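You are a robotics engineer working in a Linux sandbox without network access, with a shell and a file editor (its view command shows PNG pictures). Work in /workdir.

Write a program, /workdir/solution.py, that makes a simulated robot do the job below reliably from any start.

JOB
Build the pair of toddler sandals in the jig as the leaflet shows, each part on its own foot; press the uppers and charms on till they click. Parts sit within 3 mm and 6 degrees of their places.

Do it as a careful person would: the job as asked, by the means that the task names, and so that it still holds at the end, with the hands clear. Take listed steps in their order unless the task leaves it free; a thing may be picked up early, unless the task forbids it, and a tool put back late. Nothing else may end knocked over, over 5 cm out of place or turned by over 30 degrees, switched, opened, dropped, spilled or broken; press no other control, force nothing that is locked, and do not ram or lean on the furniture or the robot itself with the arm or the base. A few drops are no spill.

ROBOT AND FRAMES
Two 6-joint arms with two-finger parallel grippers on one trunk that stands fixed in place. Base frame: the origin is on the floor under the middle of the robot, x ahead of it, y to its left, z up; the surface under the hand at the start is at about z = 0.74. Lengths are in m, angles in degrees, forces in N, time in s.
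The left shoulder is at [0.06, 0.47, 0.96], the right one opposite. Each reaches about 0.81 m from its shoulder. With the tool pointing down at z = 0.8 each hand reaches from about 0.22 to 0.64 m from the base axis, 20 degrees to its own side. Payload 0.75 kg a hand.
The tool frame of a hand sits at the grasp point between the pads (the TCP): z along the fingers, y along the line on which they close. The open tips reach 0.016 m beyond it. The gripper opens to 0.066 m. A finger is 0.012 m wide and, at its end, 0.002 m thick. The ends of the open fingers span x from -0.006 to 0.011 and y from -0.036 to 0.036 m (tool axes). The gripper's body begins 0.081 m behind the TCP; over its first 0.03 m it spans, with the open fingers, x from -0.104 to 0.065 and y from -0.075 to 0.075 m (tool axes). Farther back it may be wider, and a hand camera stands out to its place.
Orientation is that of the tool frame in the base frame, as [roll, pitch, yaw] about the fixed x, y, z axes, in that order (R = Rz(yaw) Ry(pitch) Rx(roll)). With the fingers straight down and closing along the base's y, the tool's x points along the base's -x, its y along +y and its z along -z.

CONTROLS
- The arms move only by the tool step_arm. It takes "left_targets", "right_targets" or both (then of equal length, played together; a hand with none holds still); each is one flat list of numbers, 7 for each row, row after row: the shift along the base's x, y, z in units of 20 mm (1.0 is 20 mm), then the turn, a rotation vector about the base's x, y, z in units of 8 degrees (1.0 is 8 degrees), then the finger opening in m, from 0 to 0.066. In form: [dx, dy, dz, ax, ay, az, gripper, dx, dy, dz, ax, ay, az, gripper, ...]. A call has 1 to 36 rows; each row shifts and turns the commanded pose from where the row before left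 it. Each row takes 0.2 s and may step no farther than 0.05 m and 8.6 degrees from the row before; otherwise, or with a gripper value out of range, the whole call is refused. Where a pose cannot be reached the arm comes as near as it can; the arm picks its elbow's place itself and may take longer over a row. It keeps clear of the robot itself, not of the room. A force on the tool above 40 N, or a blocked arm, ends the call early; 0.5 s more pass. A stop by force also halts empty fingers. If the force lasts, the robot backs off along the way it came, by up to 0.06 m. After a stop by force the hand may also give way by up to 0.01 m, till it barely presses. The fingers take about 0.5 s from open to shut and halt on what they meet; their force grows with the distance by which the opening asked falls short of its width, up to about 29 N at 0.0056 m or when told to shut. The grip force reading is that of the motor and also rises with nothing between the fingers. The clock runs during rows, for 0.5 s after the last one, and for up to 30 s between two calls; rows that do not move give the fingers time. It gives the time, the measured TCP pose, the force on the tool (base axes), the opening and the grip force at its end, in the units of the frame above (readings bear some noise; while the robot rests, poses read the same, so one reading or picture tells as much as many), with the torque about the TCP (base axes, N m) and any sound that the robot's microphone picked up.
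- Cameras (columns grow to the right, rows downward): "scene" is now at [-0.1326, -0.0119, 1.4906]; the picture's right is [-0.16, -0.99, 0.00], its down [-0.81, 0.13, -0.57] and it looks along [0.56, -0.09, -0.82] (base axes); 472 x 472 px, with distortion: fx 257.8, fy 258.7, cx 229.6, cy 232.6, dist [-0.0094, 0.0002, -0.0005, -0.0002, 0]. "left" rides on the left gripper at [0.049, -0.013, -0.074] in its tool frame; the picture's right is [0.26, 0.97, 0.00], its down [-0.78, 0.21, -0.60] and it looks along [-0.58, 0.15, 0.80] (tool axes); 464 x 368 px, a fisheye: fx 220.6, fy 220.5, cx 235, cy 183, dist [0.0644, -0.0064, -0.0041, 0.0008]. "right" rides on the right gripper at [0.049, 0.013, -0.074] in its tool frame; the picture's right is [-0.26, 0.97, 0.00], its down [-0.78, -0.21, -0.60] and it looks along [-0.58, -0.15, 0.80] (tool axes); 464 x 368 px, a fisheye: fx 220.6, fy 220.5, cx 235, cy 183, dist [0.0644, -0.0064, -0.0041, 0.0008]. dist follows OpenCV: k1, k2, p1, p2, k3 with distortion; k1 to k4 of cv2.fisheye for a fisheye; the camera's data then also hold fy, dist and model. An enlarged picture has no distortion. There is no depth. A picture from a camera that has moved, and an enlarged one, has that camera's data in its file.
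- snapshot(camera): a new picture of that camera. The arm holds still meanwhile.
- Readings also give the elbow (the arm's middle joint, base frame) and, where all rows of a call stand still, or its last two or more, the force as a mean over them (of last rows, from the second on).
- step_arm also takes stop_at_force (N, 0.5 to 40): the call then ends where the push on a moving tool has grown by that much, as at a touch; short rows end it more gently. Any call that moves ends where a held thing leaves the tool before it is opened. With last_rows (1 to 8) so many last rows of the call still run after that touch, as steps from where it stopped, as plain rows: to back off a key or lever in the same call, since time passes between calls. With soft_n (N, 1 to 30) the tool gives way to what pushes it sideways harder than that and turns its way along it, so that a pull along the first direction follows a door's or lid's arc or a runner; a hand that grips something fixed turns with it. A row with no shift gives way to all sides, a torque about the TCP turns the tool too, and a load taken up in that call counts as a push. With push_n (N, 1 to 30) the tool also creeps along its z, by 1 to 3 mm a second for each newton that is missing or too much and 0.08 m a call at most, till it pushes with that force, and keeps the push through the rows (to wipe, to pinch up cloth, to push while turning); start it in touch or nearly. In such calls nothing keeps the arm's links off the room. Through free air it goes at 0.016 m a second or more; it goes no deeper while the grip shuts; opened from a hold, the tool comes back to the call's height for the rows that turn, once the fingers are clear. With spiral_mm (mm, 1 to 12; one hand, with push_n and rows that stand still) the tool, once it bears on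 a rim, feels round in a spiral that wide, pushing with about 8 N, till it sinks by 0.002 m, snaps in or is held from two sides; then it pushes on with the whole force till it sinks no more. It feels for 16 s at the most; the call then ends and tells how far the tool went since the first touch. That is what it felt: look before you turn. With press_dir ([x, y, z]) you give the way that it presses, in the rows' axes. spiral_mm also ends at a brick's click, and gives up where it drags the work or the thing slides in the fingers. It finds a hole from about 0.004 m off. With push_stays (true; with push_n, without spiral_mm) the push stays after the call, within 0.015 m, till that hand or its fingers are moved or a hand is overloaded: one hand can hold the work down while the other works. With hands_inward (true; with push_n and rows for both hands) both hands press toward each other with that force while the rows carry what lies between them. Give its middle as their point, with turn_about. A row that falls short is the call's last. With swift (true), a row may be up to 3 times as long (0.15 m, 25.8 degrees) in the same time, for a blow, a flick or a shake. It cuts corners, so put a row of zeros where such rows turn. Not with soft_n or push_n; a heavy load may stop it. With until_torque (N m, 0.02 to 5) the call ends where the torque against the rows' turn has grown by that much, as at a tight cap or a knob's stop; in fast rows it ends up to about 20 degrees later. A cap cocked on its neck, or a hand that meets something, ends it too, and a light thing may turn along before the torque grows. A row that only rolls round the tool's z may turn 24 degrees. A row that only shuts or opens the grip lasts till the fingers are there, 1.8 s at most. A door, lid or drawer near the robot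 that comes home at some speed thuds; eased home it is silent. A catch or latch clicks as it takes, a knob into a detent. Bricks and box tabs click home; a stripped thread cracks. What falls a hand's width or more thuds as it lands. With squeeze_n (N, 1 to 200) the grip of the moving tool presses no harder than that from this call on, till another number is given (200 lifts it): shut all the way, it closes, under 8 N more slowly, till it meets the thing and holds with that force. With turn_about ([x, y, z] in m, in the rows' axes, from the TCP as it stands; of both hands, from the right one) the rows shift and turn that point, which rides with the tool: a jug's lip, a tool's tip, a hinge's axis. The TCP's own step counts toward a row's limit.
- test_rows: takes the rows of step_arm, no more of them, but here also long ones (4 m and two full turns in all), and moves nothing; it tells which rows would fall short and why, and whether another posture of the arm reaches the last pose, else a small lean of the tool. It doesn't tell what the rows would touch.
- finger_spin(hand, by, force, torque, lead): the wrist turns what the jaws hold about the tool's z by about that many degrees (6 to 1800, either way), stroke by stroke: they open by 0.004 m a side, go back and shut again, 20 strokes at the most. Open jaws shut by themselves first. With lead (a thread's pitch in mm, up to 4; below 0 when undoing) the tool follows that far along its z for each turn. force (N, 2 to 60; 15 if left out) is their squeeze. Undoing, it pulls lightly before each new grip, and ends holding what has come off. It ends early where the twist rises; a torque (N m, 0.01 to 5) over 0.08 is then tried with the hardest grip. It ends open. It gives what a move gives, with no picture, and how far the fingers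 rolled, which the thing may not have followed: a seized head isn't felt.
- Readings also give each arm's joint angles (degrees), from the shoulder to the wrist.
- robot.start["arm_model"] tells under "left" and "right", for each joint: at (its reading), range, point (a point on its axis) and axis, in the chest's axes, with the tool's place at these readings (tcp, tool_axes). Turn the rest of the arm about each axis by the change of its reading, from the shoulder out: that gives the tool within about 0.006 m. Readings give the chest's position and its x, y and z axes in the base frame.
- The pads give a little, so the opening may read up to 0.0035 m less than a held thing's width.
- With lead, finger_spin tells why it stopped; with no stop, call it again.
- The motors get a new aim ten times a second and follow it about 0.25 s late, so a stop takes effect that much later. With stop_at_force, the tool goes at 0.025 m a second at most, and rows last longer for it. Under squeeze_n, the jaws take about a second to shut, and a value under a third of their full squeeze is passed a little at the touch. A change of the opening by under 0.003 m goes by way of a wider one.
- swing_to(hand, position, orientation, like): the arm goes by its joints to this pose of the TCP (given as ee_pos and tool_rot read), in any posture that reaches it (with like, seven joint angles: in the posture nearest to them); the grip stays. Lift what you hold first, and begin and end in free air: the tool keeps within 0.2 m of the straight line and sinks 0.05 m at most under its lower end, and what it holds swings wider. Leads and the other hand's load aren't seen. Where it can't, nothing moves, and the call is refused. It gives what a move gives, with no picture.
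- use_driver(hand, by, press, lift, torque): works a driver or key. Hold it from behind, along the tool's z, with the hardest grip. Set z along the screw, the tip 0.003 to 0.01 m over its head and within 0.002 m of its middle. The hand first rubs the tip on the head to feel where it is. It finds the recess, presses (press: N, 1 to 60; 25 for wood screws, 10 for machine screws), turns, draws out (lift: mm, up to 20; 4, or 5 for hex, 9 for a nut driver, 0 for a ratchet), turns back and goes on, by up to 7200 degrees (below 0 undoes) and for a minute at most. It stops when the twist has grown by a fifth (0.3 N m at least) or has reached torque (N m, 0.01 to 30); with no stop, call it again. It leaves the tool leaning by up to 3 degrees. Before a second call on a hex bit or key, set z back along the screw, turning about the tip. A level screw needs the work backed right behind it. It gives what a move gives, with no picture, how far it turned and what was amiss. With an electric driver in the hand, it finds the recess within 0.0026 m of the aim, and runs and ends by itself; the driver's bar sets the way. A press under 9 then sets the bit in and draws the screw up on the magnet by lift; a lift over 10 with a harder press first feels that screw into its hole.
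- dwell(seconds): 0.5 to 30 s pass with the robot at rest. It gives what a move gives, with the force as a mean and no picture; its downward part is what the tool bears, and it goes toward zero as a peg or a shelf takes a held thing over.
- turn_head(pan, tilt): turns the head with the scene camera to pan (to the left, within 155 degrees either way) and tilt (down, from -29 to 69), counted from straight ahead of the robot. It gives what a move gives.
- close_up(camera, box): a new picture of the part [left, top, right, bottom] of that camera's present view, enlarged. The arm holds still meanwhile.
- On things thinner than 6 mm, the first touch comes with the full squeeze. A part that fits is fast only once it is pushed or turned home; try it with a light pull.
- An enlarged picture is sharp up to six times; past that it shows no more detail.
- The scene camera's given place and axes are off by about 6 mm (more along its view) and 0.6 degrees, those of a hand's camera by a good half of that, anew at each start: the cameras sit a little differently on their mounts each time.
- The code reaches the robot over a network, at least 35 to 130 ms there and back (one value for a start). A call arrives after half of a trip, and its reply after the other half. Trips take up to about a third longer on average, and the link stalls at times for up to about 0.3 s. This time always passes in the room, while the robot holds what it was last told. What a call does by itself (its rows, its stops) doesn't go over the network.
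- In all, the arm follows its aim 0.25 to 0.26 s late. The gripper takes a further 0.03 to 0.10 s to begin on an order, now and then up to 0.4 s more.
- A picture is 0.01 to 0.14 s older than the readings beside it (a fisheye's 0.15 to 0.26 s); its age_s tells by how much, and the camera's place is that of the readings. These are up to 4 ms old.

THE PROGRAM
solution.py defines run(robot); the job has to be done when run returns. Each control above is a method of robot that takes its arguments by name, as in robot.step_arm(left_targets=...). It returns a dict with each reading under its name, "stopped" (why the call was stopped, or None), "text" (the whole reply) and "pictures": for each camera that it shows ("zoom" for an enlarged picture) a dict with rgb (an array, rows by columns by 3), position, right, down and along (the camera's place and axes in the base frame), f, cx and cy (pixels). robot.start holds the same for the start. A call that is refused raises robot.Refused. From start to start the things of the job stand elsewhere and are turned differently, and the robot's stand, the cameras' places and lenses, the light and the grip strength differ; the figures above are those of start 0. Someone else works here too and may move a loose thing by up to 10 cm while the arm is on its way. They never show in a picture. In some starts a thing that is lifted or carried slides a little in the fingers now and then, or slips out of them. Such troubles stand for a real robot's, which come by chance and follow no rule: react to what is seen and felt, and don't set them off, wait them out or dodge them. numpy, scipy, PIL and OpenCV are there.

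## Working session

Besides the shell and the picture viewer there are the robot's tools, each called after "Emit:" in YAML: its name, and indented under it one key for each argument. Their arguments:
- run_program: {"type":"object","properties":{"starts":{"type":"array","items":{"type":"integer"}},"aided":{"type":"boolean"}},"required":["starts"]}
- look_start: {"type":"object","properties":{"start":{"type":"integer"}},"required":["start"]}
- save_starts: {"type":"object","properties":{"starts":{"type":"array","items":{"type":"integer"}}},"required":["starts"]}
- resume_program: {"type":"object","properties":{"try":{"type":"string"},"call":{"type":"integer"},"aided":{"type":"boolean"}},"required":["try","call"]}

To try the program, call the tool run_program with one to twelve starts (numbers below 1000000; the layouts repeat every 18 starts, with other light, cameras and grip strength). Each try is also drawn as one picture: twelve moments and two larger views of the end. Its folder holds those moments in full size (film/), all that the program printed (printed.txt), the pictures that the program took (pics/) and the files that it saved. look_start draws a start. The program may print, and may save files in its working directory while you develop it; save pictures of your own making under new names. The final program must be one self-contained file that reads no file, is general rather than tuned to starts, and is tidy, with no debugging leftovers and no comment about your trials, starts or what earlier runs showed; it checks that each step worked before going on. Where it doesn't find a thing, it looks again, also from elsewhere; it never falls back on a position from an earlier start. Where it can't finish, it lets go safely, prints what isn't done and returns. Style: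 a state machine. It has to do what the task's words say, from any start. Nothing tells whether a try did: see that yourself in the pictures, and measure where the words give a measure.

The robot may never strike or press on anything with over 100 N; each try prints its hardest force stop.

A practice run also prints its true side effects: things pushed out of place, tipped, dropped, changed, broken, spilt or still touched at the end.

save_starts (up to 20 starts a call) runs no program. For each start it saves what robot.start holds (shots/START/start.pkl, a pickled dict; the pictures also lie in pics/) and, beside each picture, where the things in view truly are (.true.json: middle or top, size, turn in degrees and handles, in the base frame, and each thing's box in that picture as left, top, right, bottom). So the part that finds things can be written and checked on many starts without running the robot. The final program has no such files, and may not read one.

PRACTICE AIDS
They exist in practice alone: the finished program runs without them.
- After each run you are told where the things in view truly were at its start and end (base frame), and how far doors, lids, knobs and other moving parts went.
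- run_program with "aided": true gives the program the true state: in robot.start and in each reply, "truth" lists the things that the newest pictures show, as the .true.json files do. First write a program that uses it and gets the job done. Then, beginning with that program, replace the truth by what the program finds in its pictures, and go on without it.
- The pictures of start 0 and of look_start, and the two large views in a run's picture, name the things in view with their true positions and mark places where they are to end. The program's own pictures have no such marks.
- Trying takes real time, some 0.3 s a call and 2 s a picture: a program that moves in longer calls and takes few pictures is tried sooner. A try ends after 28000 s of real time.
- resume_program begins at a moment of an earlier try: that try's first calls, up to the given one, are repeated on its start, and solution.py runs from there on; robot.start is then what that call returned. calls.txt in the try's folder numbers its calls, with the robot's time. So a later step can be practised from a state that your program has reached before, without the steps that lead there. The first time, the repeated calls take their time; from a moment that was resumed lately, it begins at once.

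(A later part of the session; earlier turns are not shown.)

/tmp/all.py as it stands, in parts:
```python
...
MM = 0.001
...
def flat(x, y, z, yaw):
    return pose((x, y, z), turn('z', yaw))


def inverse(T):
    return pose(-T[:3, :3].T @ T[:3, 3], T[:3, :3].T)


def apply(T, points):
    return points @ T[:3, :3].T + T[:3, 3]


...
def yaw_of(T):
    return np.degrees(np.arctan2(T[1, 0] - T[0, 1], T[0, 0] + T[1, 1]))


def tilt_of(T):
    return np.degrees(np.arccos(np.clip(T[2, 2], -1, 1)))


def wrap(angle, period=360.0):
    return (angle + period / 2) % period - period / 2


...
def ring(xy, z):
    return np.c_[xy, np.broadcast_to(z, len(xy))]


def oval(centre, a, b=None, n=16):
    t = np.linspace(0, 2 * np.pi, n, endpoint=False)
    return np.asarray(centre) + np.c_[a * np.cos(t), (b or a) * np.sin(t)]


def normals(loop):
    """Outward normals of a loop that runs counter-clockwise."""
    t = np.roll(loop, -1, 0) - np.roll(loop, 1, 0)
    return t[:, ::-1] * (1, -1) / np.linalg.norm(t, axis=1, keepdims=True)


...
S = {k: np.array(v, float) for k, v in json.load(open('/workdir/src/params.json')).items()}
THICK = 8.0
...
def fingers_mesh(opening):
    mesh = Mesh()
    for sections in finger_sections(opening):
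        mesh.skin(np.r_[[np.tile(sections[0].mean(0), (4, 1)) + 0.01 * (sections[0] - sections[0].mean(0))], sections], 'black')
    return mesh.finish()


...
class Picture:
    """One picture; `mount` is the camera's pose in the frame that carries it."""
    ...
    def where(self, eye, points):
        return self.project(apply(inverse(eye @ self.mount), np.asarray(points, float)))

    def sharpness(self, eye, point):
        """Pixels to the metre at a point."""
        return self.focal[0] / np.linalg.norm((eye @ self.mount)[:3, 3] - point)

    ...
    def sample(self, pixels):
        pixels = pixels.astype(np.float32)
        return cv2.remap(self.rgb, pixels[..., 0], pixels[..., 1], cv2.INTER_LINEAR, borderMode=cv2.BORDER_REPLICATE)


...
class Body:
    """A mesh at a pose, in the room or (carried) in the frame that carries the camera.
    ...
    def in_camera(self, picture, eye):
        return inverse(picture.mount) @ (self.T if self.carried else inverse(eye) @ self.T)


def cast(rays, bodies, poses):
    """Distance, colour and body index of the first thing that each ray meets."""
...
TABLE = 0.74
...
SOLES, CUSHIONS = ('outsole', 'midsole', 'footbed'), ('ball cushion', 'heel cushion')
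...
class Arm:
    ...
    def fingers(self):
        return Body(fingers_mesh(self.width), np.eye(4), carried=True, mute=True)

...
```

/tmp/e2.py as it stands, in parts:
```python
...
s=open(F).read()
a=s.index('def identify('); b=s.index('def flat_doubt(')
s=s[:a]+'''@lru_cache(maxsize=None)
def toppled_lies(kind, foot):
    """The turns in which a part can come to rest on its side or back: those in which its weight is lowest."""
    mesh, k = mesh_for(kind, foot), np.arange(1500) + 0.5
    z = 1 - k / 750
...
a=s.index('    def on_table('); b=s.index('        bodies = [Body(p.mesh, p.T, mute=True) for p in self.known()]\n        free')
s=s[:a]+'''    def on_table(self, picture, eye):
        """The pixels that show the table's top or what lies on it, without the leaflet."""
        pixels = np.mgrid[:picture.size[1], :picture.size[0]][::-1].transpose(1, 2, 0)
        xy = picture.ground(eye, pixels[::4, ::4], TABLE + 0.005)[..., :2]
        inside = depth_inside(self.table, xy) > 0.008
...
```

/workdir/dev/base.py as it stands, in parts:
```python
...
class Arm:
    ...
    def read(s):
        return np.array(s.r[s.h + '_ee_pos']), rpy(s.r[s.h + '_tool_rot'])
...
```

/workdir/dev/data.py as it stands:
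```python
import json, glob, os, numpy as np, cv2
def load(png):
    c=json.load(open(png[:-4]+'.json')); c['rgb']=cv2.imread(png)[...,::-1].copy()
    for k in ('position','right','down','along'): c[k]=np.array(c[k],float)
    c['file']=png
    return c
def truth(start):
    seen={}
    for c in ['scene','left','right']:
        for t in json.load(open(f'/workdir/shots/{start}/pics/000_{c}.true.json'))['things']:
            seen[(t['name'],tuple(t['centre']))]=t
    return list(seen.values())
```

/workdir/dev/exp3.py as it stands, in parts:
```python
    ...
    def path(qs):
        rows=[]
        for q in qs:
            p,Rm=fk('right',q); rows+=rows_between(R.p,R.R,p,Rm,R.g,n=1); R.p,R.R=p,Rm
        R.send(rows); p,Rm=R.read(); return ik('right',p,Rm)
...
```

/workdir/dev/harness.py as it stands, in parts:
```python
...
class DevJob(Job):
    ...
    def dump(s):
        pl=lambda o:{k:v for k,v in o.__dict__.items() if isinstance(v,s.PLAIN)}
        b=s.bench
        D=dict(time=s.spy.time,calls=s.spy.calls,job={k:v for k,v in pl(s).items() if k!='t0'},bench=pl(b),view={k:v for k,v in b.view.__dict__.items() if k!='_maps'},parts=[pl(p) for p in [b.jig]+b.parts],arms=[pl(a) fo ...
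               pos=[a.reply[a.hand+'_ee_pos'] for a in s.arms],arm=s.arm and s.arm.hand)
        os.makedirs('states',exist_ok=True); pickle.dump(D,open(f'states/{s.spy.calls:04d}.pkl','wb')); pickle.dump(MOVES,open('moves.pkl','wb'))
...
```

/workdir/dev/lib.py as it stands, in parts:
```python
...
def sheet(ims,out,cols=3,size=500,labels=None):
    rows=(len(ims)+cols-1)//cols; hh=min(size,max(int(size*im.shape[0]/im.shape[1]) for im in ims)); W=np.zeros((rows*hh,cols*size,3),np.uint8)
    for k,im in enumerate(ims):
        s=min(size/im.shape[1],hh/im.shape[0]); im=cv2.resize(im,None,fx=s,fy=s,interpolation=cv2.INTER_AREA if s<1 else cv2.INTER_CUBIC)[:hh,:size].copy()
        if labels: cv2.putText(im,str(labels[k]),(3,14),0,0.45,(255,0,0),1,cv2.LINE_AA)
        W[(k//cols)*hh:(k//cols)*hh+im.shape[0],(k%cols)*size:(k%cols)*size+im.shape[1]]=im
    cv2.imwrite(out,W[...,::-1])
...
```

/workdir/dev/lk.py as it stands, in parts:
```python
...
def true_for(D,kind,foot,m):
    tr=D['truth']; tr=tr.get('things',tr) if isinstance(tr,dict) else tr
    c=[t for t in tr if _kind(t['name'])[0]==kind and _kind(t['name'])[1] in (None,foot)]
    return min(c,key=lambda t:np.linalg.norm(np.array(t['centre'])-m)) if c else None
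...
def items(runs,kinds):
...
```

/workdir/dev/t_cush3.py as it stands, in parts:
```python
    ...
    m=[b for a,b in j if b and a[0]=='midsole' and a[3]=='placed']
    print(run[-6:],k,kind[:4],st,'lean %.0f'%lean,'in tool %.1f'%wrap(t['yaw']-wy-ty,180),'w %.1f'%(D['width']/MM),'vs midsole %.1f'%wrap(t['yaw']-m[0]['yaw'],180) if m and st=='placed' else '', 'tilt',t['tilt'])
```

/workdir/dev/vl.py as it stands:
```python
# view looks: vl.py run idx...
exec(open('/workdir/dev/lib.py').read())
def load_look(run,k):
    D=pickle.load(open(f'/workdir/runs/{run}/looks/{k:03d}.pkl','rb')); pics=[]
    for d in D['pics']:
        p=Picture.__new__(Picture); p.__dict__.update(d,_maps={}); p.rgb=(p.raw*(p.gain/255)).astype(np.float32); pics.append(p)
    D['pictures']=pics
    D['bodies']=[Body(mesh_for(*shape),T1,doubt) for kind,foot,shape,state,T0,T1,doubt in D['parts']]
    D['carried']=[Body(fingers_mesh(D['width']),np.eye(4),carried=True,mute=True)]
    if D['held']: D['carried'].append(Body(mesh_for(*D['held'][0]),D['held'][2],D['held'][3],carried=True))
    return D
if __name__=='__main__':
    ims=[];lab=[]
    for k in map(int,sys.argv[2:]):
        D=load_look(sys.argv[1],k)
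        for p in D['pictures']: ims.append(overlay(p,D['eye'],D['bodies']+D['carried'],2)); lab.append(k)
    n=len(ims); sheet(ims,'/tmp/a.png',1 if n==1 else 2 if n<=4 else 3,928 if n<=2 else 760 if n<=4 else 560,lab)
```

View /tmp/a1.png

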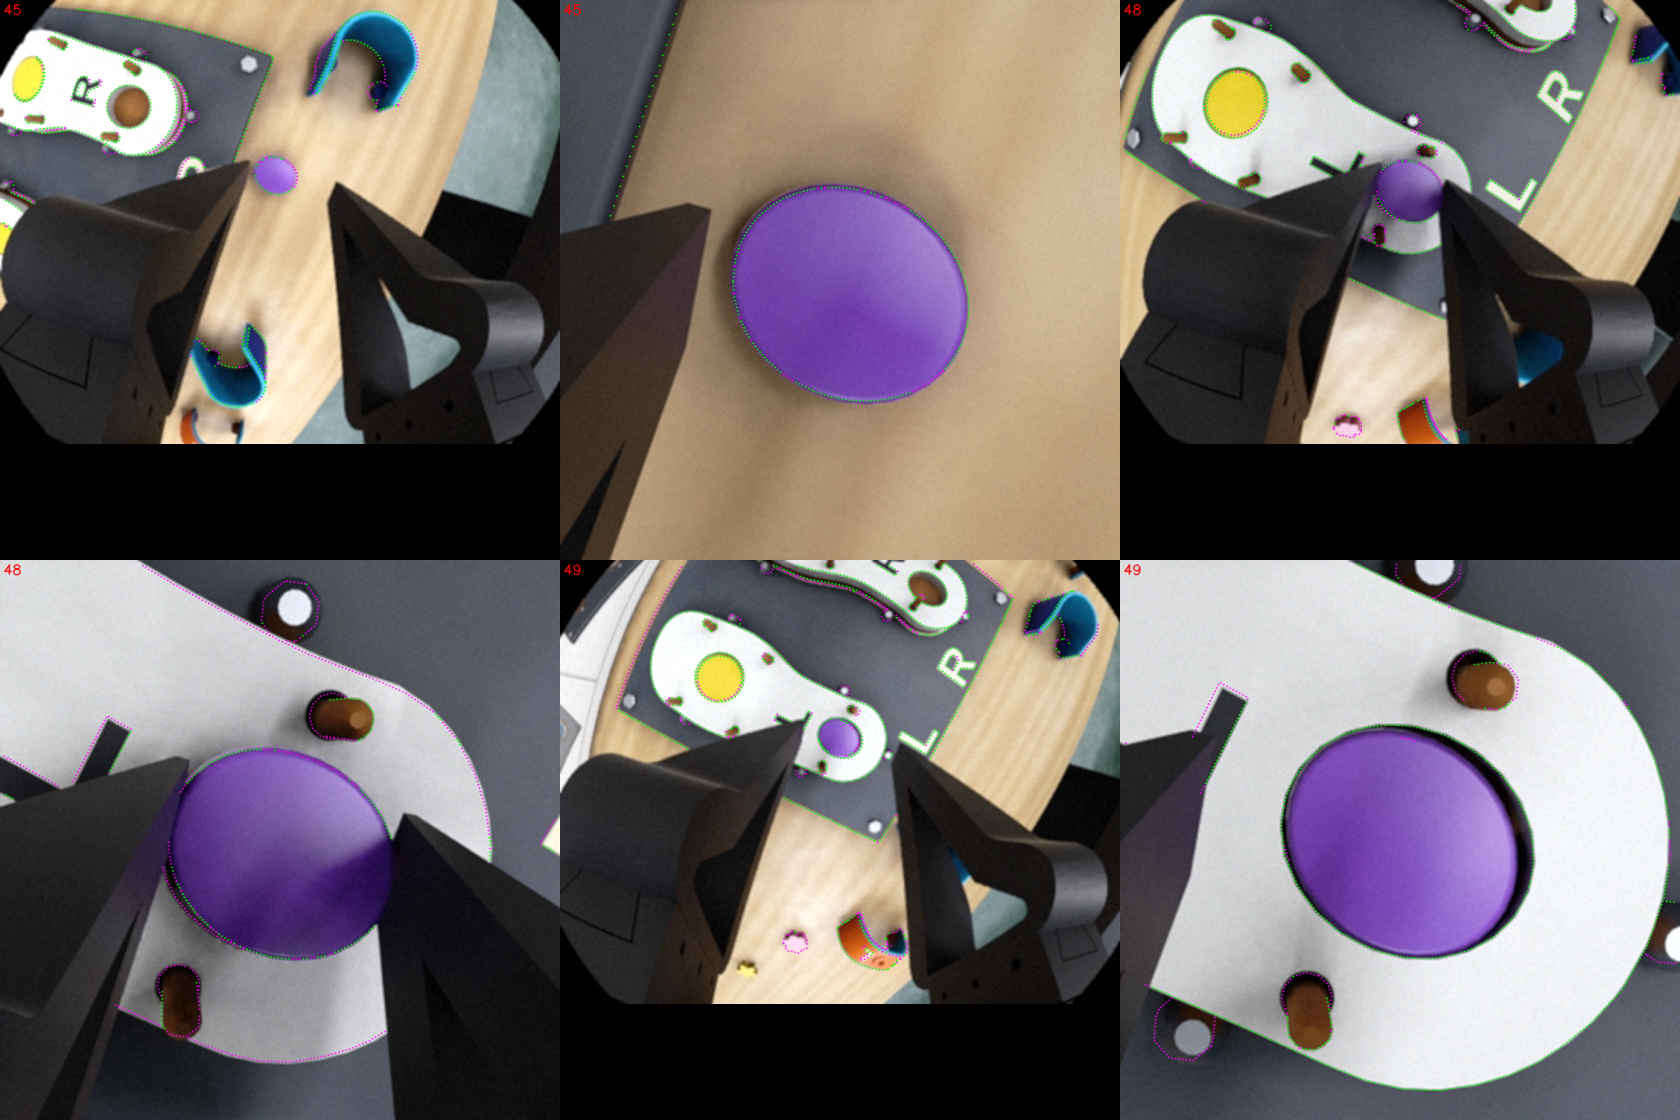

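```bash
cd /workdir; cat > dev/t_oval.py <<'EOF'
exec(open('/workdir/dev/lk.py').read())
import os
runs=[os.path.basename(r) for p in sys.argv[1:] for r in sorted(glob.glob(f'/workdir/runs/{p}*'))]
out=[]
for run,k,D,B,kind,foot,st in items(runs,CUSHIONS):
    if not D['truth']: continue
    T=D['eye']@B.T if st=='held' else B.T
    t=true_for(D,kind,foot,apply(T,B.mesh.middle))
    if t is None: continue
    j=[(p,true_for(D,p[0],p[1],p[5][:3,3])) for p in D['parts'] if p[0] in SOLES]
    wy=np.median([wrap(b['yaw']-yaw_of(a[5])) for a,b in j if b] or [0])
    p=D['pictures'][-1]; d={k:v for k,v in p.__dict__.items() if k not in('rgb','_maps')}
    out.append(dict(run=run,k=k,pic=d,eye=D['eye'],T=T,kind=kind,st=st,yaw=t['yaw']-wy,raw=t['yaw'],tilt=t['tilt'],width=D['width'],wy=wy))
pickle.dump(out,open('/tmp/ovals.pkl','wb')); print(len(out))
for kind in CUSHIONS:
  for st in ('loose','held','placed'):
    e=np.array([wrap(o['yaw']-yaw_of(o['T']),180) for o in out if o['kind']==kind and o['st']==st]); print(kind,st,len(e),e.mean().round(1),e.std().round(1),np.abs(e).max().round(1))
print([o['raw'] for o in out[:10]])
EOF
python3 dev/t_oval.py 014 015 020 024
```

```text
270
ball cushion loose 64 -0.6 1.6 6.6
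ball cushion held 52 -1.0 2.1 7.0
ball cushion placed 20 -0.1 2.1 5.5
heel cushion loose 56 0.2 1.7 6.5
heel cushion held 58 0.6 3.6 23.9
heel cushion placed 20 -0.6 5.2 13.0
[-149.0, -149.0, -149.0, 88.0, 88.0, 89.0, 61.0, 61.0, 88.0, 87.0]
```

```bash
cd /workdir; cat > dev/t_oval2.py <<'EOF'
exec(open('/workdir/dev/lib.py').read())
O=pickle.load(open('/tmp/ovals.pkl','rb'))
def pic(o):
    p=Picture.__new__(Picture); p.__dict__.update(o['pic'],_maps={}); p.rgb=(p.raw*(p.gain/255)).astype(np.float32); return p
def unwrapped(o,w=2.0,n=360,m=80):
    p=pic(o); a,b=S[o['kind']]; T=o['T']@flat(0,0,0,wrap(o['yaw']-yaw_of(o['T']),180))
    loop=oval((0,0),a,b,n); nr=normals(loop); s=np.linspace(-w,w,m)
    pts=loop[None]+s[:,None,None]*nr[None]
    px=p.where(o['eye'],apply(T,np.dstack([pts,np.full(pts.shape[:2],THICK-0.7)])*MM))
    return np.clip(p.sample(px)*255,0,255).astype(np.uint8),p.sharpness(o['eye'],T[:3,3])*MM
if __name__=='__main__':
    rng=np.random.default_rng(int(sys.argv[1])); ims=[];lab=[]
    for kind in CUSHIONS:
        for st in ('loose','held','placed'):
            c=[o for o in O if o['kind']==kind and o['st']==st]
            for i in rng.choice(len(c),4,replace=False):
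                im,sh=unwrapped(c[i]); ims.append(cv2.resize(im,(720,130))); lab.append(f"{c[i]['run']} {c[i]['k']} {st} {sh:.1f}")
    sheet(ims,'/tmp/a.png',2,720,lab)
EOF
python3 dev/t_oval2.py 0
```

```text
(no output)
```

View /tmp/a.png

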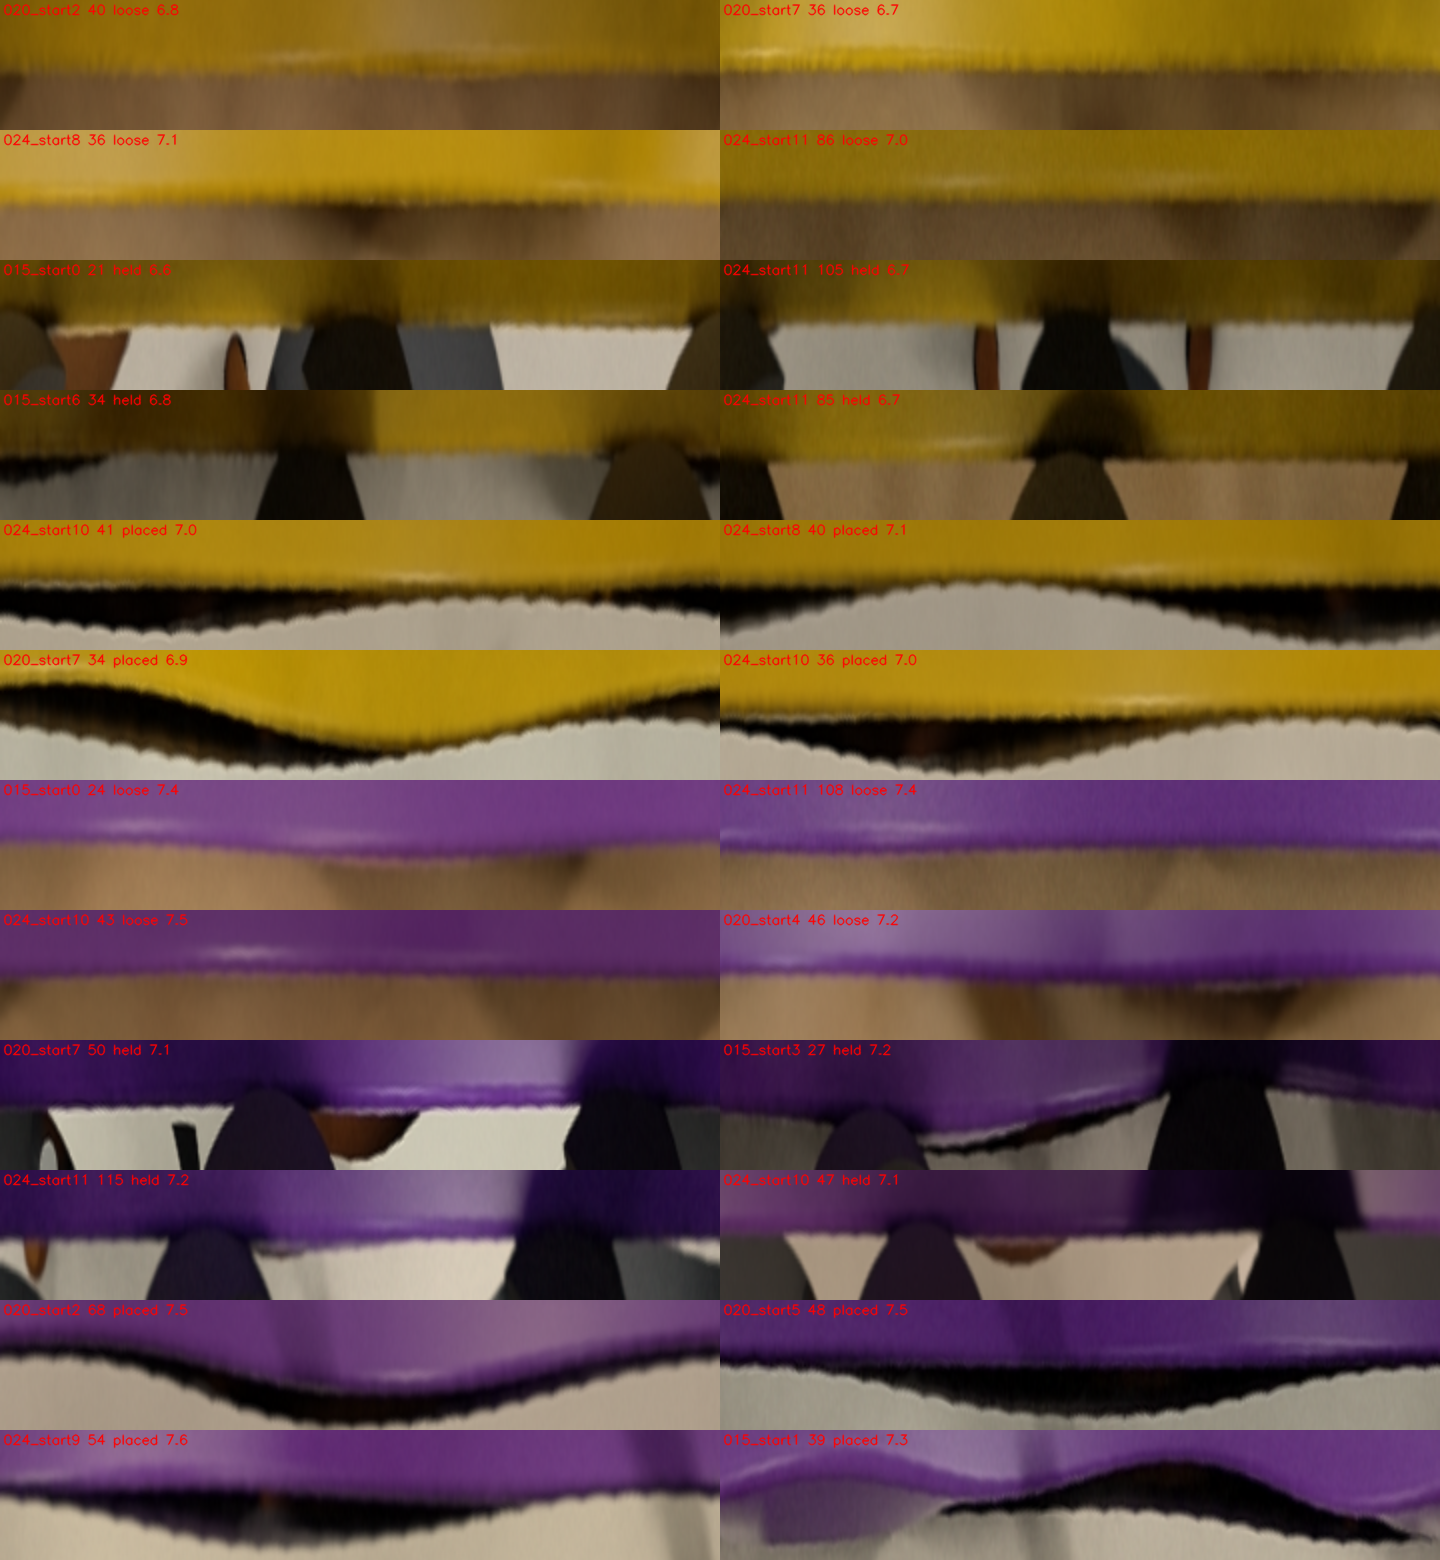

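```bash
cd /workdir; cat > dev/t_oval3.py <<'EOF'
exec(open('/workdir/dev/t_oval2.py').read().split("if __name__")[0])
from scipy.ndimage import gaussian_filter1d
def measure(p,eye,kind,T,fingers,mode,sig=2,dbg=False):
    a,b=S[kind]; n=120; loop=oval((0,0),a,b,n); out=normals(loop)
    cam=(eye@p.mount)[:3,3]
    for w in (2.2,0.9,0.9):
        s=np.arange(-w,w,0.04)
        local=apply(inverse(T),cam)/MM
        # the side of the cushion shows where it faces the camera
        facing=((local[:2]-loop)*out).sum(1)
        z=np.where(facing>0,0.7,THICK-0.7)
        side=out[:,::-1]*(1,-1)
        rgb=0
        for k in (-0.2,0,0.2):
            pts=(loop+k*side)[:,None]+s[None,:,None]*out[:,None]
            px=p.where(eye,apply(T,np.dstack([pts,np.broadcast_to(z[:,None],pts.shape[:2])])*MM))
            rgb=rgb+p.sample(px)/3
        R,G,B=np.moveaxis(rgb,-1,0)
        tot=rgb.sum(-1)+0.05
        if mode=='chroma': f=(B-G) if kind[0]=='h' else (G-B)-0.55*(R-G)
        elif mode=='norm': f=((B-G) if kind[0]=='h' else (G-B)-0.55*(R-G))/tot
        elif mode=='rgb': f=(B-G) if kind[0]=='h' else (G-B)-0.55*(R-G)
        d=-gaussian_filter1d(f,sig,axis=1,order=1,mode='nearest')
        i=d[:,3:-3].argmax(1)+3; r=np.arange(n)
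        if mode=='rgb':
            g=np.linalg.norm(gaussian_filter1d(rgb,sig,axis=1,order=1,mode='nearest'),axis=2)
            d=g*np.exp(-((np.arange(len(s))-i[:,None])/8)**4); i=d[:,3:-3].argmax(1)+3
        y0,y1,y2=d[r,i-1],d[r,i],d[r,i+1]
        e=s[i]+0.04*np.clip(0.5*(y2-y0)/np.maximum(2*y1-y0-y2,1e-9),-.5,.5)
        wt=np.clip(y1/np.median(y1),0,1)**2
        if fingers is not None:
            pts=apply(T,ring(loop+0.5*out,z)*MM); rays=apply(inverse(eye@p.mount),pts); rays/=np.linalg.norm(rays,axis=1,keepdims=True)
            hit=cast(rays,[fingers],[fingers.in_camera(p,eye)])[2]>=0
            wt=wt*~hit
        A=np.c_[out,np.ones(n),loop[:,0]*out[:,1]-loop[:,1]*out[:,0]]
        x=np.zeros(4)
        for sc in (1,0.4,0.15,0.08,0.06):
            ww=wt/(1+((e-A@x)/sc)**2); x=np.linalg.solve(A.T@(A*ww[:,None])+np.diag([1e-3,1e-3,1e-3,1e-3]),A.T@(ww*e))
        T=T@flat(x[0]*MM,x[1]*MM,0,np.degrees(x[3]))
    return T,x[2],(np.abs(e-A@x)<0.1)@wt/n
if __name__=='__main__':
  for mode in sys.argv[1:]:
    print(mode)
    for kind in CUSHIONS:
      for st in ('loose','held','placed'):
        E=[]
        for o in O:
            if o['kind']==kind and o['st']==st and o['tilt']<3:
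                T=o['T']
                if st=='placed': T=flat(*T[:2,3],TABLE+0.01778,yaw_of(T))
                T,sw,q=measure(pic(o),o['eye'],kind,T,Body(fingers_mesh(o['width']),np.eye(4),carried=True),mode)
                E.append((wrap(o['yaw']-yaw_of(T),180),sw,q,wrap(o['yaw']-yaw_of(o['T']),180)))
        E=np.array(E); print(' ',kind,st,len(E),'mean',E.mean(0),'sd',E.std(0),'max',np.abs(E[:,0]).max().round(1),'minq',E[:,2].min().round(2))
EOF
python3 dev/t_oval3.py chroma norm rgb
```

```text
chroma
  ball cushion loose 64 mean [-0.18  0.15  0.91 -0.6 ] sd [0.83 0.06 0.05 1.6 ] max 2.1 minq 0.75
  ball cushion held 50 mean [ 0.57  0.05  0.63 -0.85] sd [1.78 0.1  0.05 1.98] max 4.7 minq 0.51
  ball cushion placed 19 mean [-0.65  0.1   0.76 -0.42] sd [3.23 0.05 0.08 1.67] max 7.7 minq 0.63
  heel cushion loose 56 mean [0.17 0.07 0.85 0.18] sd [0.8  0.06 0.08 1.66] max 2.2 minq 0.64
  heel cushion held 47 mean [0.11 0.02 0.64 0.29] sd [1.8  0.07 0.06 2.01] max 4.1 minq 0.46
  heel cushion placed 19 mean [ 0.67 -0.    0.78  0.09] sd [1.37 0.03 0.07 4.4 ] max 3.9 minq 0.62
norm
  ball cushion loose 64 mean [-0.09  0.21  0.79 -0.6 ] sd [2.15 0.07 0.09 1.6 ] max 5.4 minq 0.58
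  ball cushion held 50 mean [-0.58  0.05  0.66 -0.85] sd [2.8  0.11 0.05 1.98] max 7.7 minq 0.54
  ball cushion placed 19 mean [-0.11  0.28  0.72 -0.42] sd [3.93 0.07 0.06 1.67] max 8.8 minq 0.6
  heel cushion loose 56 mean [0.25 0.06 0.87 0.18] sd [1.06 0.08 0.09 1.66] max 3.0 minq 0.64
  heel cushion held 47 mean [-0.06 -0.02  0.6   0.29] sd [2.53 0.09 0.08 2.01] max 5.9 minq 0.4
  heel cushion placed 19 mean [1.7  0.19 0.62 0.09] sd [3.14 0.07 0.11 4.4 ] max 7.3 minq 0.44
rgb
  ball cushion loose 64 mean [-0.03  0.17  0.87 -0.6 ] sd [0.93 0.06 0.05 1.6 ] max 3.6 minq 0.74
  ball cushion held 50 mean [ 0.48  0.11  0.63 -0.85] sd [1.21 0.09 0.04 1.98] max 2.9 minq 0.49
  ball cushion placed 19 mean [-0.26  0.16  0.73 -0.42] sd [2.19 0.04 0.05 1.67] max 5.3 minq 0.65
  heel cushion loose 56 mean [0.26 0.08 0.8  0.18] sd [1.03 0.07 0.08 1.66] max 2.9 minq 0.55
  heel cushion held 47 mean [-0.2   0.07  0.58  0.29] sd [1.76 0.07 0.07 2.01] max 4.2 minq 0.39
  heel cushion placed 19 mean [0.9  0.1  0.66 0.09] sd [1.45 0.04 0.08 4.4 ] max 4.9 minq 0.54
```

```bash
cd /workdir; cat > dev/t_oval4.py <<'EOF'
exec(open('/workdir/dev/t_oval2.py').read().split("if __name__")[0])
from scipy.ndimage import gaussian_filter1d
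def measure(p,eye,kind,T,fingers,placed,sig=2,gam=1,last=0.06,ztop=0.7,wpow=2,mode='rgb',win=8,grow=0.5,edge=0.0):
    a,b=S[kind]+edge; n=120; loop=oval((0,0),a,b,n); out=normals(loop)
    cam=(eye@p.mount)[:3,3]
    for w in (2.2,0.9,0.9):
        s=np.arange(-w,w,0.04)
        local=apply(inverse(T),cam)/MM
        facing=((local[:2]-loop)*out).sum(1)
        z=np.where((facing>0)&(not placed),ztop,THICK-ztop)
        side=out[:,::-1]*(1,-1)
        rgb=0
        for k in (-0.2,0,0.2):
            pts=(loop+k*side)[:,None]+s[None,:,None]*out[:,None]
            px=p.where(eye,apply(T,np.dstack([pts,np.broadcast_to(z[:,None],pts.shape[:2])])*MM))
            rgb=rgb+p.sample(px)/3
        R,G,B=np.moveaxis(rgb,-1,0)
        f=(B-G) if kind[0]=='h' else (G-B)-0.55*(R-G)
        d=-gaussian_filter1d(f,2,axis=1,order=1,mode='nearest')
        i=d[:,3:-3].argmax(1)+3; r=np.arange(n); y=d[r,i]
        if mode!='chroma':
            g=np.linalg.norm(gaussian_filter1d(rgb**gam,sig,axis=1,order=1,mode='nearest'),axis=2)
            d=g*np.exp(-((np.arange(len(s))-i[:,None])/win)**4); i=d[:,3:-3].argmax(1)+3
        y0,y1,y2=d[r,i-1],d[r,i],d[r,i+1]
        e=s[i]+0.04*np.clip(0.5*(y2-y0)/np.maximum(2*y1-y0-y2,1e-9),-.5,.5)
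        if mode=='cen':
            dd=np.maximum(d-0.5*y1[:,None],0); e=(dd@s)/np.maximum(dd.sum(1),1e-9)
        wt=np.clip(y/np.median(y),0,1)**wpow
        if placed: wt=wt*(facing<0)
        pts=apply(T,ring(loop+grow*out,z)*MM); rays=apply(inverse(eye@p.mount),pts); rays/=np.linalg.norm(rays,axis=1,keepdims=True)
        hit=cast(rays,[fingers],[fingers.in_camera(p,eye)])[2]>=0
        wt=wt*~hit
        A=np.c_[out,np.ones(n),loop[:,0]*out[:,1]-loop[:,1]*out[:,0]]
        x=np.zeros(4)
        for sc in (1,0.4,0.15,last,last):
            ww=wt/(1+((e-A@x)/sc)**2); x=np.linalg.solve(A.T@(A*ww[:,None])+np.diag([1e-3,1e-3,1e-3,1e-3]),A.T@(ww*e))
        T=T@flat(x[0]*MM,x[1]*MM,0,np.degrees(x[3]))
    return T,x[2],(np.abs(e-A@x)<0.1)@wt/n
O=[o for o in O if o['tilt']<3]
for o in O: o['p']=pic(o); o['p'].raw=None; o['pic']=None; o['p'].rgb=o['p'].rgb.astype(np.float32)
def ev(**k):
    row=[]
    for kind in CUSHIONS:
      for st in ('loose','held','placed'):
        E=[]
        for o in O:
            if o['kind']==kind and o['st']==st:
                T=o['T']
                if st=='placed': T=flat(*T[:2,3],TABLE+0.01778,yaw_of(T))
                T,sw,q=measure(o['p'],o['eye'],kind,T,Body(fingers_mesh(o['width']),np.eye(4),carried=True),st=='placed',**k)
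                E.append(wrap(o['yaw']-yaw_of(T),180))
        E=np.array(E); row.append(f"{np.sqrt((E**2).mean()):.2f}/{np.abs(E).max():.1f}")
    print(' '.join(row),k,flush=True)
if __name__=='__main__':
    ev(); ev(mode='chroma'); ev(mode='cen'); ev(gam=2.2); ev(gam=0.6); ev(last=0.15); ev(last=0.03); ev(ztop=0.4); ev(ztop=1.2); ev(wpow=0); ev(sig=1); ev(sig=3.5); ev(win=5); ev(grow=1.5); ev(grow=0)
EOF
python3 dev/t_oval4.py
```

```text
0.96/3.4 1.39/3.0 2.00/3.8 0.94/2.5 1.81/4.1 1.27/3.8 {}
0.85/2.0 1.86/4.7 3.28/5.5 0.81/2.2 1.80/4.2 0.59/1.3 {'mode': 'chroma'}
0.88/2.5 1.38/3.1 2.28/5.0 0.83/2.3 1.74/4.0 0.96/2.4 {'mode': 'cen'}
1.13/2.6 1.49/4.6 2.34/5.1 1.08/2.5 1.57/3.7 1.99/4.1 {'gam': 2.2}
1.30/3.2 1.90/4.2 2.21/4.2 0.96/2.8 1.86/4.3 1.12/3.2 {'gam': 0.6}
1.00/3.5 1.43/3.1 2.13/4.5 0.99/2.7 1.81/4.1 1.45/4.6 {'last': 0.15}
0.94/3.3 1.42/3.0 1.93/3.7 0.91/2.4 1.65/4.1 1.13/3.5 {'last': 0.03}
1.00/3.7 1.37/3.0 2.04/3.9 1.00/2.6 1.89/4.5 1.30/4.0 {'ztop': 0.4}
0.92/2.7 1.49/3.1 2.08/4.1 0.83/2.1 1.57/3.6 1.28/3.9 {'ztop': 1.2}
0.97/3.7 1.37/2.8 2.47/5.0 1.04/2.8 1.84/4.3 1.00/2.6 {'wpow': 0}
0.95/3.6 1.38/3.0 2.11/3.7 0.95/2.5 1.82/4.4 1.27/3.6 {'sig': 1}
0.86/2.5 1.46/2.9 1.95/4.1 0.89/2.3 1.70/4.0 1.23/3.2 {'sig': 3.5}
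0.93/3.3 1.47/3.5 3.45/6.0 0.90/2.4 1.82/4.4 0.89/2.1 {'win': 5}
0.96/3.4 1.35/2.9 2.00/3.8 0.95/2.5 1.79/4.1 1.27/3.8 {'grow': 1.5}
0.96/3.4 1.40/3.0 2.00/3.8 0.94/2.5 1.71/3.9 1.27/3.8 {'grow': 0}
```

```bash
cd /workdir; cat > dev/t_oval5.py <<'EOF'
src=open('/workdir/dev/t_oval4.py').read().split("if __name__")[0].replace("    return T,x[2],","    global DBG; DBG=(e,wt,A,x,facing)\n    return T,x[2],")
exec(src)
rows=[]
for o in O:
    if o['st']=='held':
        r=[]
        for mode in ('chroma','rgb'):
            T,sw,q=measure(o['p'],o['eye'],o['kind'],o['T'],Body(fingers_mesh(o['width']),np.eye(4),carried=True),False,mode=mode,ztop=1.0)
            r.append(wrap(o['yaw']-yaw_of(T),180))
        cam=apply(inverse(T),(o['eye']@o['p'].mount)[:3,3]); 
        ty=np.degrees(np.arctan2(o['eye'][1,1],o['eye'][0,1]))
        rows.append((o,r,T))
        print(o['run'],o['k'],o['kind'][:4],'tilt',o['tilt'],round(tilt_of(T),1),'lean %.0f'%np.degrees(np.arcsin(o['eye'][2,0])),'in tool %.0f'%wrap(o['yaw']-ty,180),'err',np.round(r,1),'old %.1f'%wrap(o['yaw']-yaw_of(o['T']),180),'cam',(cam/MM).round(),'sw %.2f'%sw)
EOF
python3 dev/t_oval5.py | sort -k3,3 -s
```

```text
Traceback (most recent call last):
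  File "/workdir/dev/t_oval5.py", line 2, in <module>
    exec(src)
    ~~~~^^^^^
  File "<string>", line 1
    exec(open('/workdir/dev/t_oval2.py').read().split("
                                                      ^
SyntaxError: unterminated string literal (detected at line 1)
```

```bash
cd /workdir; sed -i 's/split("if __name__")\[0\].replace/rsplit("if __name__",1)[0].replace/' dev/t_oval5.py; python3 dev/t_oval5.py | sort -k3,3 -s
```

```text
015_start0 21 ball tilt 0 2.2 lean 22 in tool -1 err [ 0.6 -0.9] old -2.4 cam [ 14.   7. 100.] sw 0.11
015_start0 22 ball tilt 2 0.4 lean 24 in tool -1 err [-2.2  0.1] old -3.2 cam [ 13.   8. 100.] sw 0.10
015_start1 21 ball tilt 1 2.1 lean 22 in tool -1 err [-0.4 -1.8] old -1.6 cam [ 12.   8. 114.] sw -0.04
015_start1 25 ball tilt 0 0.3 lean 23 in tool 76 err [-0.4 -0.4] old -0.7 cam [ -6. -10. 100.] sw 0.03
015_start1 26 ball tilt 1 0.5 lean 23 in tool 77 err [-0.  -0.7] old -0.1 cam [ -6. -10.  99.] sw 0.02
015_start3 21 ball tilt 0 1.3 lean 22 in tool -0 err [1.9 1.4] old 1.3 cam [ 12.   9. 112.] sw 0.14
015_start3 22 ball tilt 1 0.8 lean 23 in tool 1 err [-0.5  0.4] old 2.0 cam [ 12.   8. 111.] sw 0.08
015_start6 33 ball tilt 0 0.3 lean 34 in tool 30 err [2.8 1.7] old -0.3 cam [ 12.  -1. 105.] sw 0.03
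015_start6 34 ball tilt 1 1.2 lean 34 in tool 30 err [4.2 2.1] old -0.3 cam [ 12.  -2. 105.] sw 0.02
020_start2 36 ball tilt 0 0.5 lean 28 in tool 1 err [0.1 0.5] old 0.8 cam [ 10.   5. 106.] sw 0.04
020_start2 37 ball tilt 0 0.4 lean 28 in tool 1 err [-1.4 -0. ] old 0.3 cam [ 10.   5. 106.] sw 0.07
020_start2 41 ball tilt 0 0.3 lean 22 in tool -1 err [2.7 2. ] old -3.0 cam [-10. -13. 103.] sw 0.18
020_start2 42 ball tilt 0 0.3 lean 22 in tool -1 err [0.8 2.2] old -1.9 cam [-10. -13. 103.] sw 0.21
020_start4 36 ball tilt 0 0.0 lean 22 in tool -2 err [1.8 2.6] old -3.6 cam [ 11.  13. 107.] sw 0.25
020_start4 37 ball tilt 1 0.2 lean 22 in tool -2 err [1.9 3. ] old 3.8 cam [ 11.  13. 106.] sw 0.29
020_start4 43 ball tilt 2 0.2 lean 28 in tool 23 err [-2.5 -2.2] old -3.9 cam [-11.   5. 107.] sw 0.12
020_start5 31 ball tilt 1 0.3 lean 22 in tool -1 err [1.6 0.8] old -3.5 cam [ 11.  14. 103.] sw 0.29
020_start5 32 ball tilt 1 0.3 lean 22 in tool -1 err [-0.4  1.1] old -2.6 cam [ 11.  14. 103.] sw 0.28
020_start5 36 ball tilt 0 0.4 lean 22 in tool -0 err [2.7 1.8] old -1.7 cam [ 11.  12. 102.] sw 0.11
020_start5 37 ball tilt 0 0.2 lean 22 in tool -0 err [0.9 1.4] old 1.3 cam [ 11.  12. 102.] sw 0.12
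020_start7 32 ball tilt 0 0.5 lean 23 in tool 0 err [2.1 1.3] old 1.1 cam [-10.  -9. 109.] sw 0.01
020_start7 33 ball tilt 0 0.2 lean 22 in tool -0 err [0.7 0.6] old 0.8 cam [-10.  -9. 109.] sw 0.03
020_start7 37 ball tilt 1 0.6 lean 23 in tool -1 err [2.9 1.4] old 0.4 cam [ 10.  10. 109.] sw 0.18
020_start7 38 ball tilt 0 0.4 lean 22 in tool -0 err [1.3 1.4] old 1.5 cam [ 10.  10. 109.] sw 0.18
024_start10 34 ball tilt 1 0.2 lean 22 in tool -4 err [2.9 1.1] old -3.8 cam [ 13.  12. 111.] sw 0.28
024_start10 35 ball tilt 1 0.5 lean 22 in tool -3 err [1.4 1. ] old -3.3 cam [ 13.  12. 111.] sw 0.32
024_start10 39 ball tilt 1 0.5 lean 22 in tool -2 err [2.5 0.6] old -2.8 cam [ 13.  12. 110.] sw 0.26
024_start10 40 ball tilt 0 0.0 lean 22 in tool -2 err [ 0.1 -0. ] old -3.2 cam [ 14.  12. 110.] sw 0.27
024_start11 81 ball tilt 1 0.6 lean 34 in tool 2 err [1.  0.8] old 1.1 cam [-12.  -6. 106.] sw 0.23
024_start11 82 ball tilt 0 0.5 lean 34 in tool 2 err [1.2 2. ] old 1.2 cam [-12.  -6. 107.] sw 0.29
024_start11 83 ball tilt 0 0.2 lean 34 in tool 2 err [0.6 0.4] old 0.8 cam [-12.  -6. 107.] sw 0.24
024_start11 84 ball tilt 0 0.1 lean 34 in tool 2 err [0.7 1.4] old 1.0 cam [-12.  -6. 107.] sw 0.25
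024_start11 85 ball tilt 0 0.1 lean 34 in tool 2 err [1.  0.5] old 1.0 cam [-12.  -6. 106.] sw 0.23
024_start11 89 ball tilt 1 0.6 lean 28 in tool 30 err [1.7 0.7] old -0.3 cam [ -8.   9. 106.] sw 0.11
024_start11 90 ball tilt 1 0.2 lean 28 in tool 29 err [ 0.5 -0.9] old -0.9 cam [ -8.   9. 106.] sw 0.14
024_start11 92 ball tilt 2 0.1 lean 28 in tool 21 err [1.3 0.6] old -6.3 cam [-10.   6. 107.] sw 0.25
024_start11 93 ball tilt 2 0.6 lean 28 in tool 20 err [2. 1.] old -4.1 cam [-10.   6. 106.] sw 0.18
024_start11 99 ball tilt 1 0.0 lean 34 in tool 25 err [1.8 1.2] old -2.5 cam [ 14.   2. 109.] sw 0.11
024_start11 100 ball tilt 1 0.0 lean 34 in tool 24 err [ 0.4 -0.2] old -2.1 cam [ 14.   2. 109.] sw 0.16
024_start11 105 ball tilt 1 0.4 lean 28 in tool -0 err [0.7 0.5] old -0.2 cam [ 11.   3. 113.] sw -0.00
024_start11 106 ball tilt 1 0.2 lean 28 in tool 0 err [1.5 2. ] old 1.0 cam [ 11.   3. 113.] sw 0.07
024_start8 38 ball tilt 1 0.3 lean 34 in tool -0 err [-0.1  0.1] old -0.2 cam [-14.  -6. 109.] sw 0.16
024_start8 39 ball tilt 1 0.6 lean 34 in tool -0 err [1.9 1.5] old 0.1 cam [-13.  -6. 109.] sw 0.16
024_start8 44 ball tilt 1 0.1 lean 28 in tool -0 err [1.3 0.5] old 0.0 cam [-14.  -4. 104.] sw 0.19
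024_start8 45 ball tilt 1 0.5 lean 29 in tool -1 err [-2.7 -2.9] old -1.7 cam [-14.  -3. 104.] sw 0.19
024_start9 32 ball tilt 0 0.2 lean 28 in tool -1 err [1.3 0.3] old -0.2 cam [ 13.   8. 107.] sw 0.14
024_start9 36 ball tilt 0 0.7 lean 28 in tool -1 err [-4.2 -2.4] old -1.0 cam [-14.   4. 103.] sw 0.13
024_start9 37 ball tilt 0 0.2 lean 28 in tool -1 err [-1.7 -1.1] old -0.9 cam [-14.   4. 103.] sw 0.16
024_start9 42 ball tilt 0 0.3 lean 34 in tool 1 err [-2.2 -1.2] old 0.7 cam [ 13.  -4. 108.] sw 0.17
024_start9 43 ball tilt 0 0.2 lean 34 in tool 0 err [-4.7 -3. ] old -0.7 cam [ 13.  -4. 108.] sw 0.20
015_start0 26 heel tilt 0 1.8 lean 23 in tool -61 err [-1.8 -1.1] old -2.8 cam [-16.  -3. 106.] sw 0.18
015_start0 30 heel tilt 1 3.4 lean 22 in tool -74 err [ 0.5 -0.8] old 1.1 cam [  0. -16. 102.] sw 0.15
015_start1 36 heel tilt 1 4.0 lean 22 in tool -62 err [-0.7 -0.6] old -0.1 cam [  6.  -0. 101.] sw 0.03
015_start3 26 heel tilt 1 3.0 lean 22 in tool -71 err [2.9 2. ] old 4.4 cam [-14.  17. 111.] sw 0.12
015_start6 38 heel tilt 1 1.0 lean 34 in tool -61 err [-0. -1.] old -1.0 cam [-12.  -7. 108.] sw 0.02
015_start6 39 heel tilt 1 0.9 lean 34 in tool -61 err [-4.  -3.3] old -1.3 cam [-12.  -6. 108.] sw 0.00
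020_start2 46 heel tilt 0 1.0 lean 22 in tool 60 err [2.1 0.8] old 2.8 cam [-17.   2. 103.] sw 0.02
020_start2 47 heel tilt 1 0.1 lean 22 in tool 60 err [3.  3.7] old 3.0 cam [-17.   2. 103.] sw -0.02
020_start2 51 heel tilt 1 0.2 lean 28 in tool 40 err [0.3 0.2] old 0.2 cam [-10.   4. 105.] sw 0.04
020_start2 52 heel tilt 1 0.5 lean 28 in tool 40 err [-0.  -0.6] old -0.3 cam [-10.   5. 105.] sw 0.10
020_start2 53 heel tilt 2 0.1 lean 28 in tool 38 err [-1.  -0.8] old -0.8 cam [-10.   4. 105.] sw 0.04
020_start2 54 heel tilt 2 0.1 lean 28 in tool 39 err [-1.2 -2.9] old -0.8 cam [-10.   5. 105.] sw 0.13
020_start2 55 heel tilt 2 0.2 lean 28 in tool 39 err [-0.5 -0.5] old -0.4 cam [-10.   4. 105.] sw 0.04
020_start2 56 heel tilt 2 0.2 lean 28 in tool 39 err [-1.  -3.1] old -0.9 cam [-10.   5. 105.] sw 0.14
020_start2 61 heel tilt 1 0.3 lean 28 in tool 38 err [-0.2 -0. ] old -0.1 cam [-10.   4. 105.] sw 0.05
020_start2 62 heel tilt 1 0.9 lean 29 in tool 39 err [1.1 0.8] old 0.7 cam [-10.   4. 105.] sw 0.07
020_start2 66 heel tilt 1 0.5 lean 28 in tool 44 err [0.7 0.3] old 0.2 cam [-10.   4. 104.] sw -0.05
020_start2 67 heel tilt 1 0.1 lean 28 in tool 43 err [ 0.2 -1.9] old -1.8 cam [-10.   4. 104.] sw -0.02
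020_start4 47 heel tilt 0 0.2 lean 34 in tool 59 err [2.6 1.1] old 1.1 cam [ -1. -15. 106.] sw 0.24
020_start4 48 heel tilt 0 0.1 lean 34 in tool 59 err [ 0.8 -0.2] old -1.7 cam [ -1. -15. 106.] sw 0.24
020_start4 52 heel tilt 0 0.3 lean 22 in tool -59 err [-0.1 -0.7] old 1.0 cam [ -3.  16. 107.] sw 0.16
020_start4 53 heel tilt 1 0.9 lean 23 in tool -59 err [-1.3 -0.7] old 0.3 cam [ -3.  16. 107.] sw 0.19
020_start5 41 heel tilt 0 0.4 lean 28 in tool 61 err [-0.1 -0.3] old -0.1 cam [  9.  -8. 104.] sw 0.15
020_start5 42 heel tilt 0 0.2 lean 28 in tool 60 err [-0.8 -1.2] old -0.9 cam [  9.  -8. 104.] sw 0.15
020_start5 46 heel tilt 0 0.4 lean 28 in tool 61 err [0.4 0.1] old 0.4 cam [ 10.  -8. 105.] sw 0.10
020_start5 47 heel tilt 0 0.0 lean 28 in tool 61 err [0.3 0. ] old 0.5 cam [ 10.  -8. 105.] sw 0.09
020_start7 42 heel tilt 0 1.0 lean 22 in tool 36 err [-0.1 -0.2] old 0.0 cam [-14.  -1. 109.] sw 0.15
020_start7 45 heel tilt 0 0.4 lean 28 in tool 61 err [ 0.3 -0. ] old -0.1 cam [  6.  -9. 110.] sw 0.17
020_start7 46 heel tilt 0 0.3 lean 28 in tool 61 err [0.2 0.5] old 1.2 cam [  7.  -9. 110.] sw 0.16
020_start7 50 heel tilt 0 0.4 lean 22 in tool 45 err [1.2 1. ] old 1.0 cam [-15.  -0. 109.] sw 0.10
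020_start7 51 heel tilt 0 0.3 lean 22 in tool 45 err [1.8 1.2] old 1.3 cam [-15.  -1. 109.] sw 0.08
024_start10 47 heel tilt 1 0.6 lean 34 in tool 75 err [1.2 1.6] old 2.1 cam [-11.  10. 107.] sw 0.01
024_start10 48 heel tilt 1 0.5 lean 34 in tool 75 err [1.9 2.5] old 2.2 cam [-11.  10. 107.] sw 0.01
024_start10 53 heel tilt 0 0.3 lean 22 in tool 63 err [0.8 0.6] old 4.3 cam [-17.   7. 111.] sw 0.19
024_start10 54 heel tilt 0 0.1 lean 22 in tool 63 err [3.5 3.1] old 4.2 cam [-17.   6. 111.] sw 0.06
024_start11 110 heel tilt 0 0.2 lean 22 in tool 60 err [-1.2  0.4] old -2.2 cam [  6.  17. 107.] sw 0.13
024_start11 111 heel tilt 0 0.4 lean 22 in tool 59 err [-3.5 -1.5] old -3.9 cam [  6.  17. 107.] sw 0.18
024_start11 115 heel tilt 1 0.3 lean 22 in tool 77 err [ 1. -0.] old 0.5 cam [-15.   8. 112.] sw 0.20
024_start11 116 heel tilt 1 0.0 lean 22 in tool 77 err [3. 3.] old 4.4 cam [-15.   7. 112.] sw 0.14
024_start8 49 heel tilt 0 0.6 lean 34 in tool -60 err [ 1.  -1.6] old -1.7 cam [ 12.   9. 104.] sw 0.06
024_start8 50 heel tilt 0 0.2 lean 34 in tool -61 err [-3.9 -2.9] old -1.1 cam [ 12.   9. 104.] sw 0.05
024_start8 55 heel tilt 1 0.5 lean 34 in tool 62 err [-0.6 -1.8] old 2.8 cam [ 11. -10. 108.] sw 0.18
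024_start8 56 heel tilt 1 0.6 lean 34 in tool 62 err [1.8 1.6] old 3.2 cam [ 12.  -9. 108.] sw 0.13
024_start9 47 heel tilt 0 0.5 lean 22 in tool 72 err [-0.9 -1.3] old -2.1 cam [ -7. -18. 102.] sw 0.11
024_start9 48 heel tilt 1 0.3 lean 22 in tool 71 err [-2.7 -3.7] old -4.0 cam [ -8. -18. 102.] sw 0.14
024_start9 52 heel tilt 0 0.5 lean 28 in tool -75 err [-0.9 -0.8] old -0.3 cam [  3. -14. 107.] sw 0.19
024_start9 53 heel tilt 0 0.1 lean 28 in tool -75 err [-1.  -0.7] old -0.7 cam [  3. -14. 107.] sw 0.17
```

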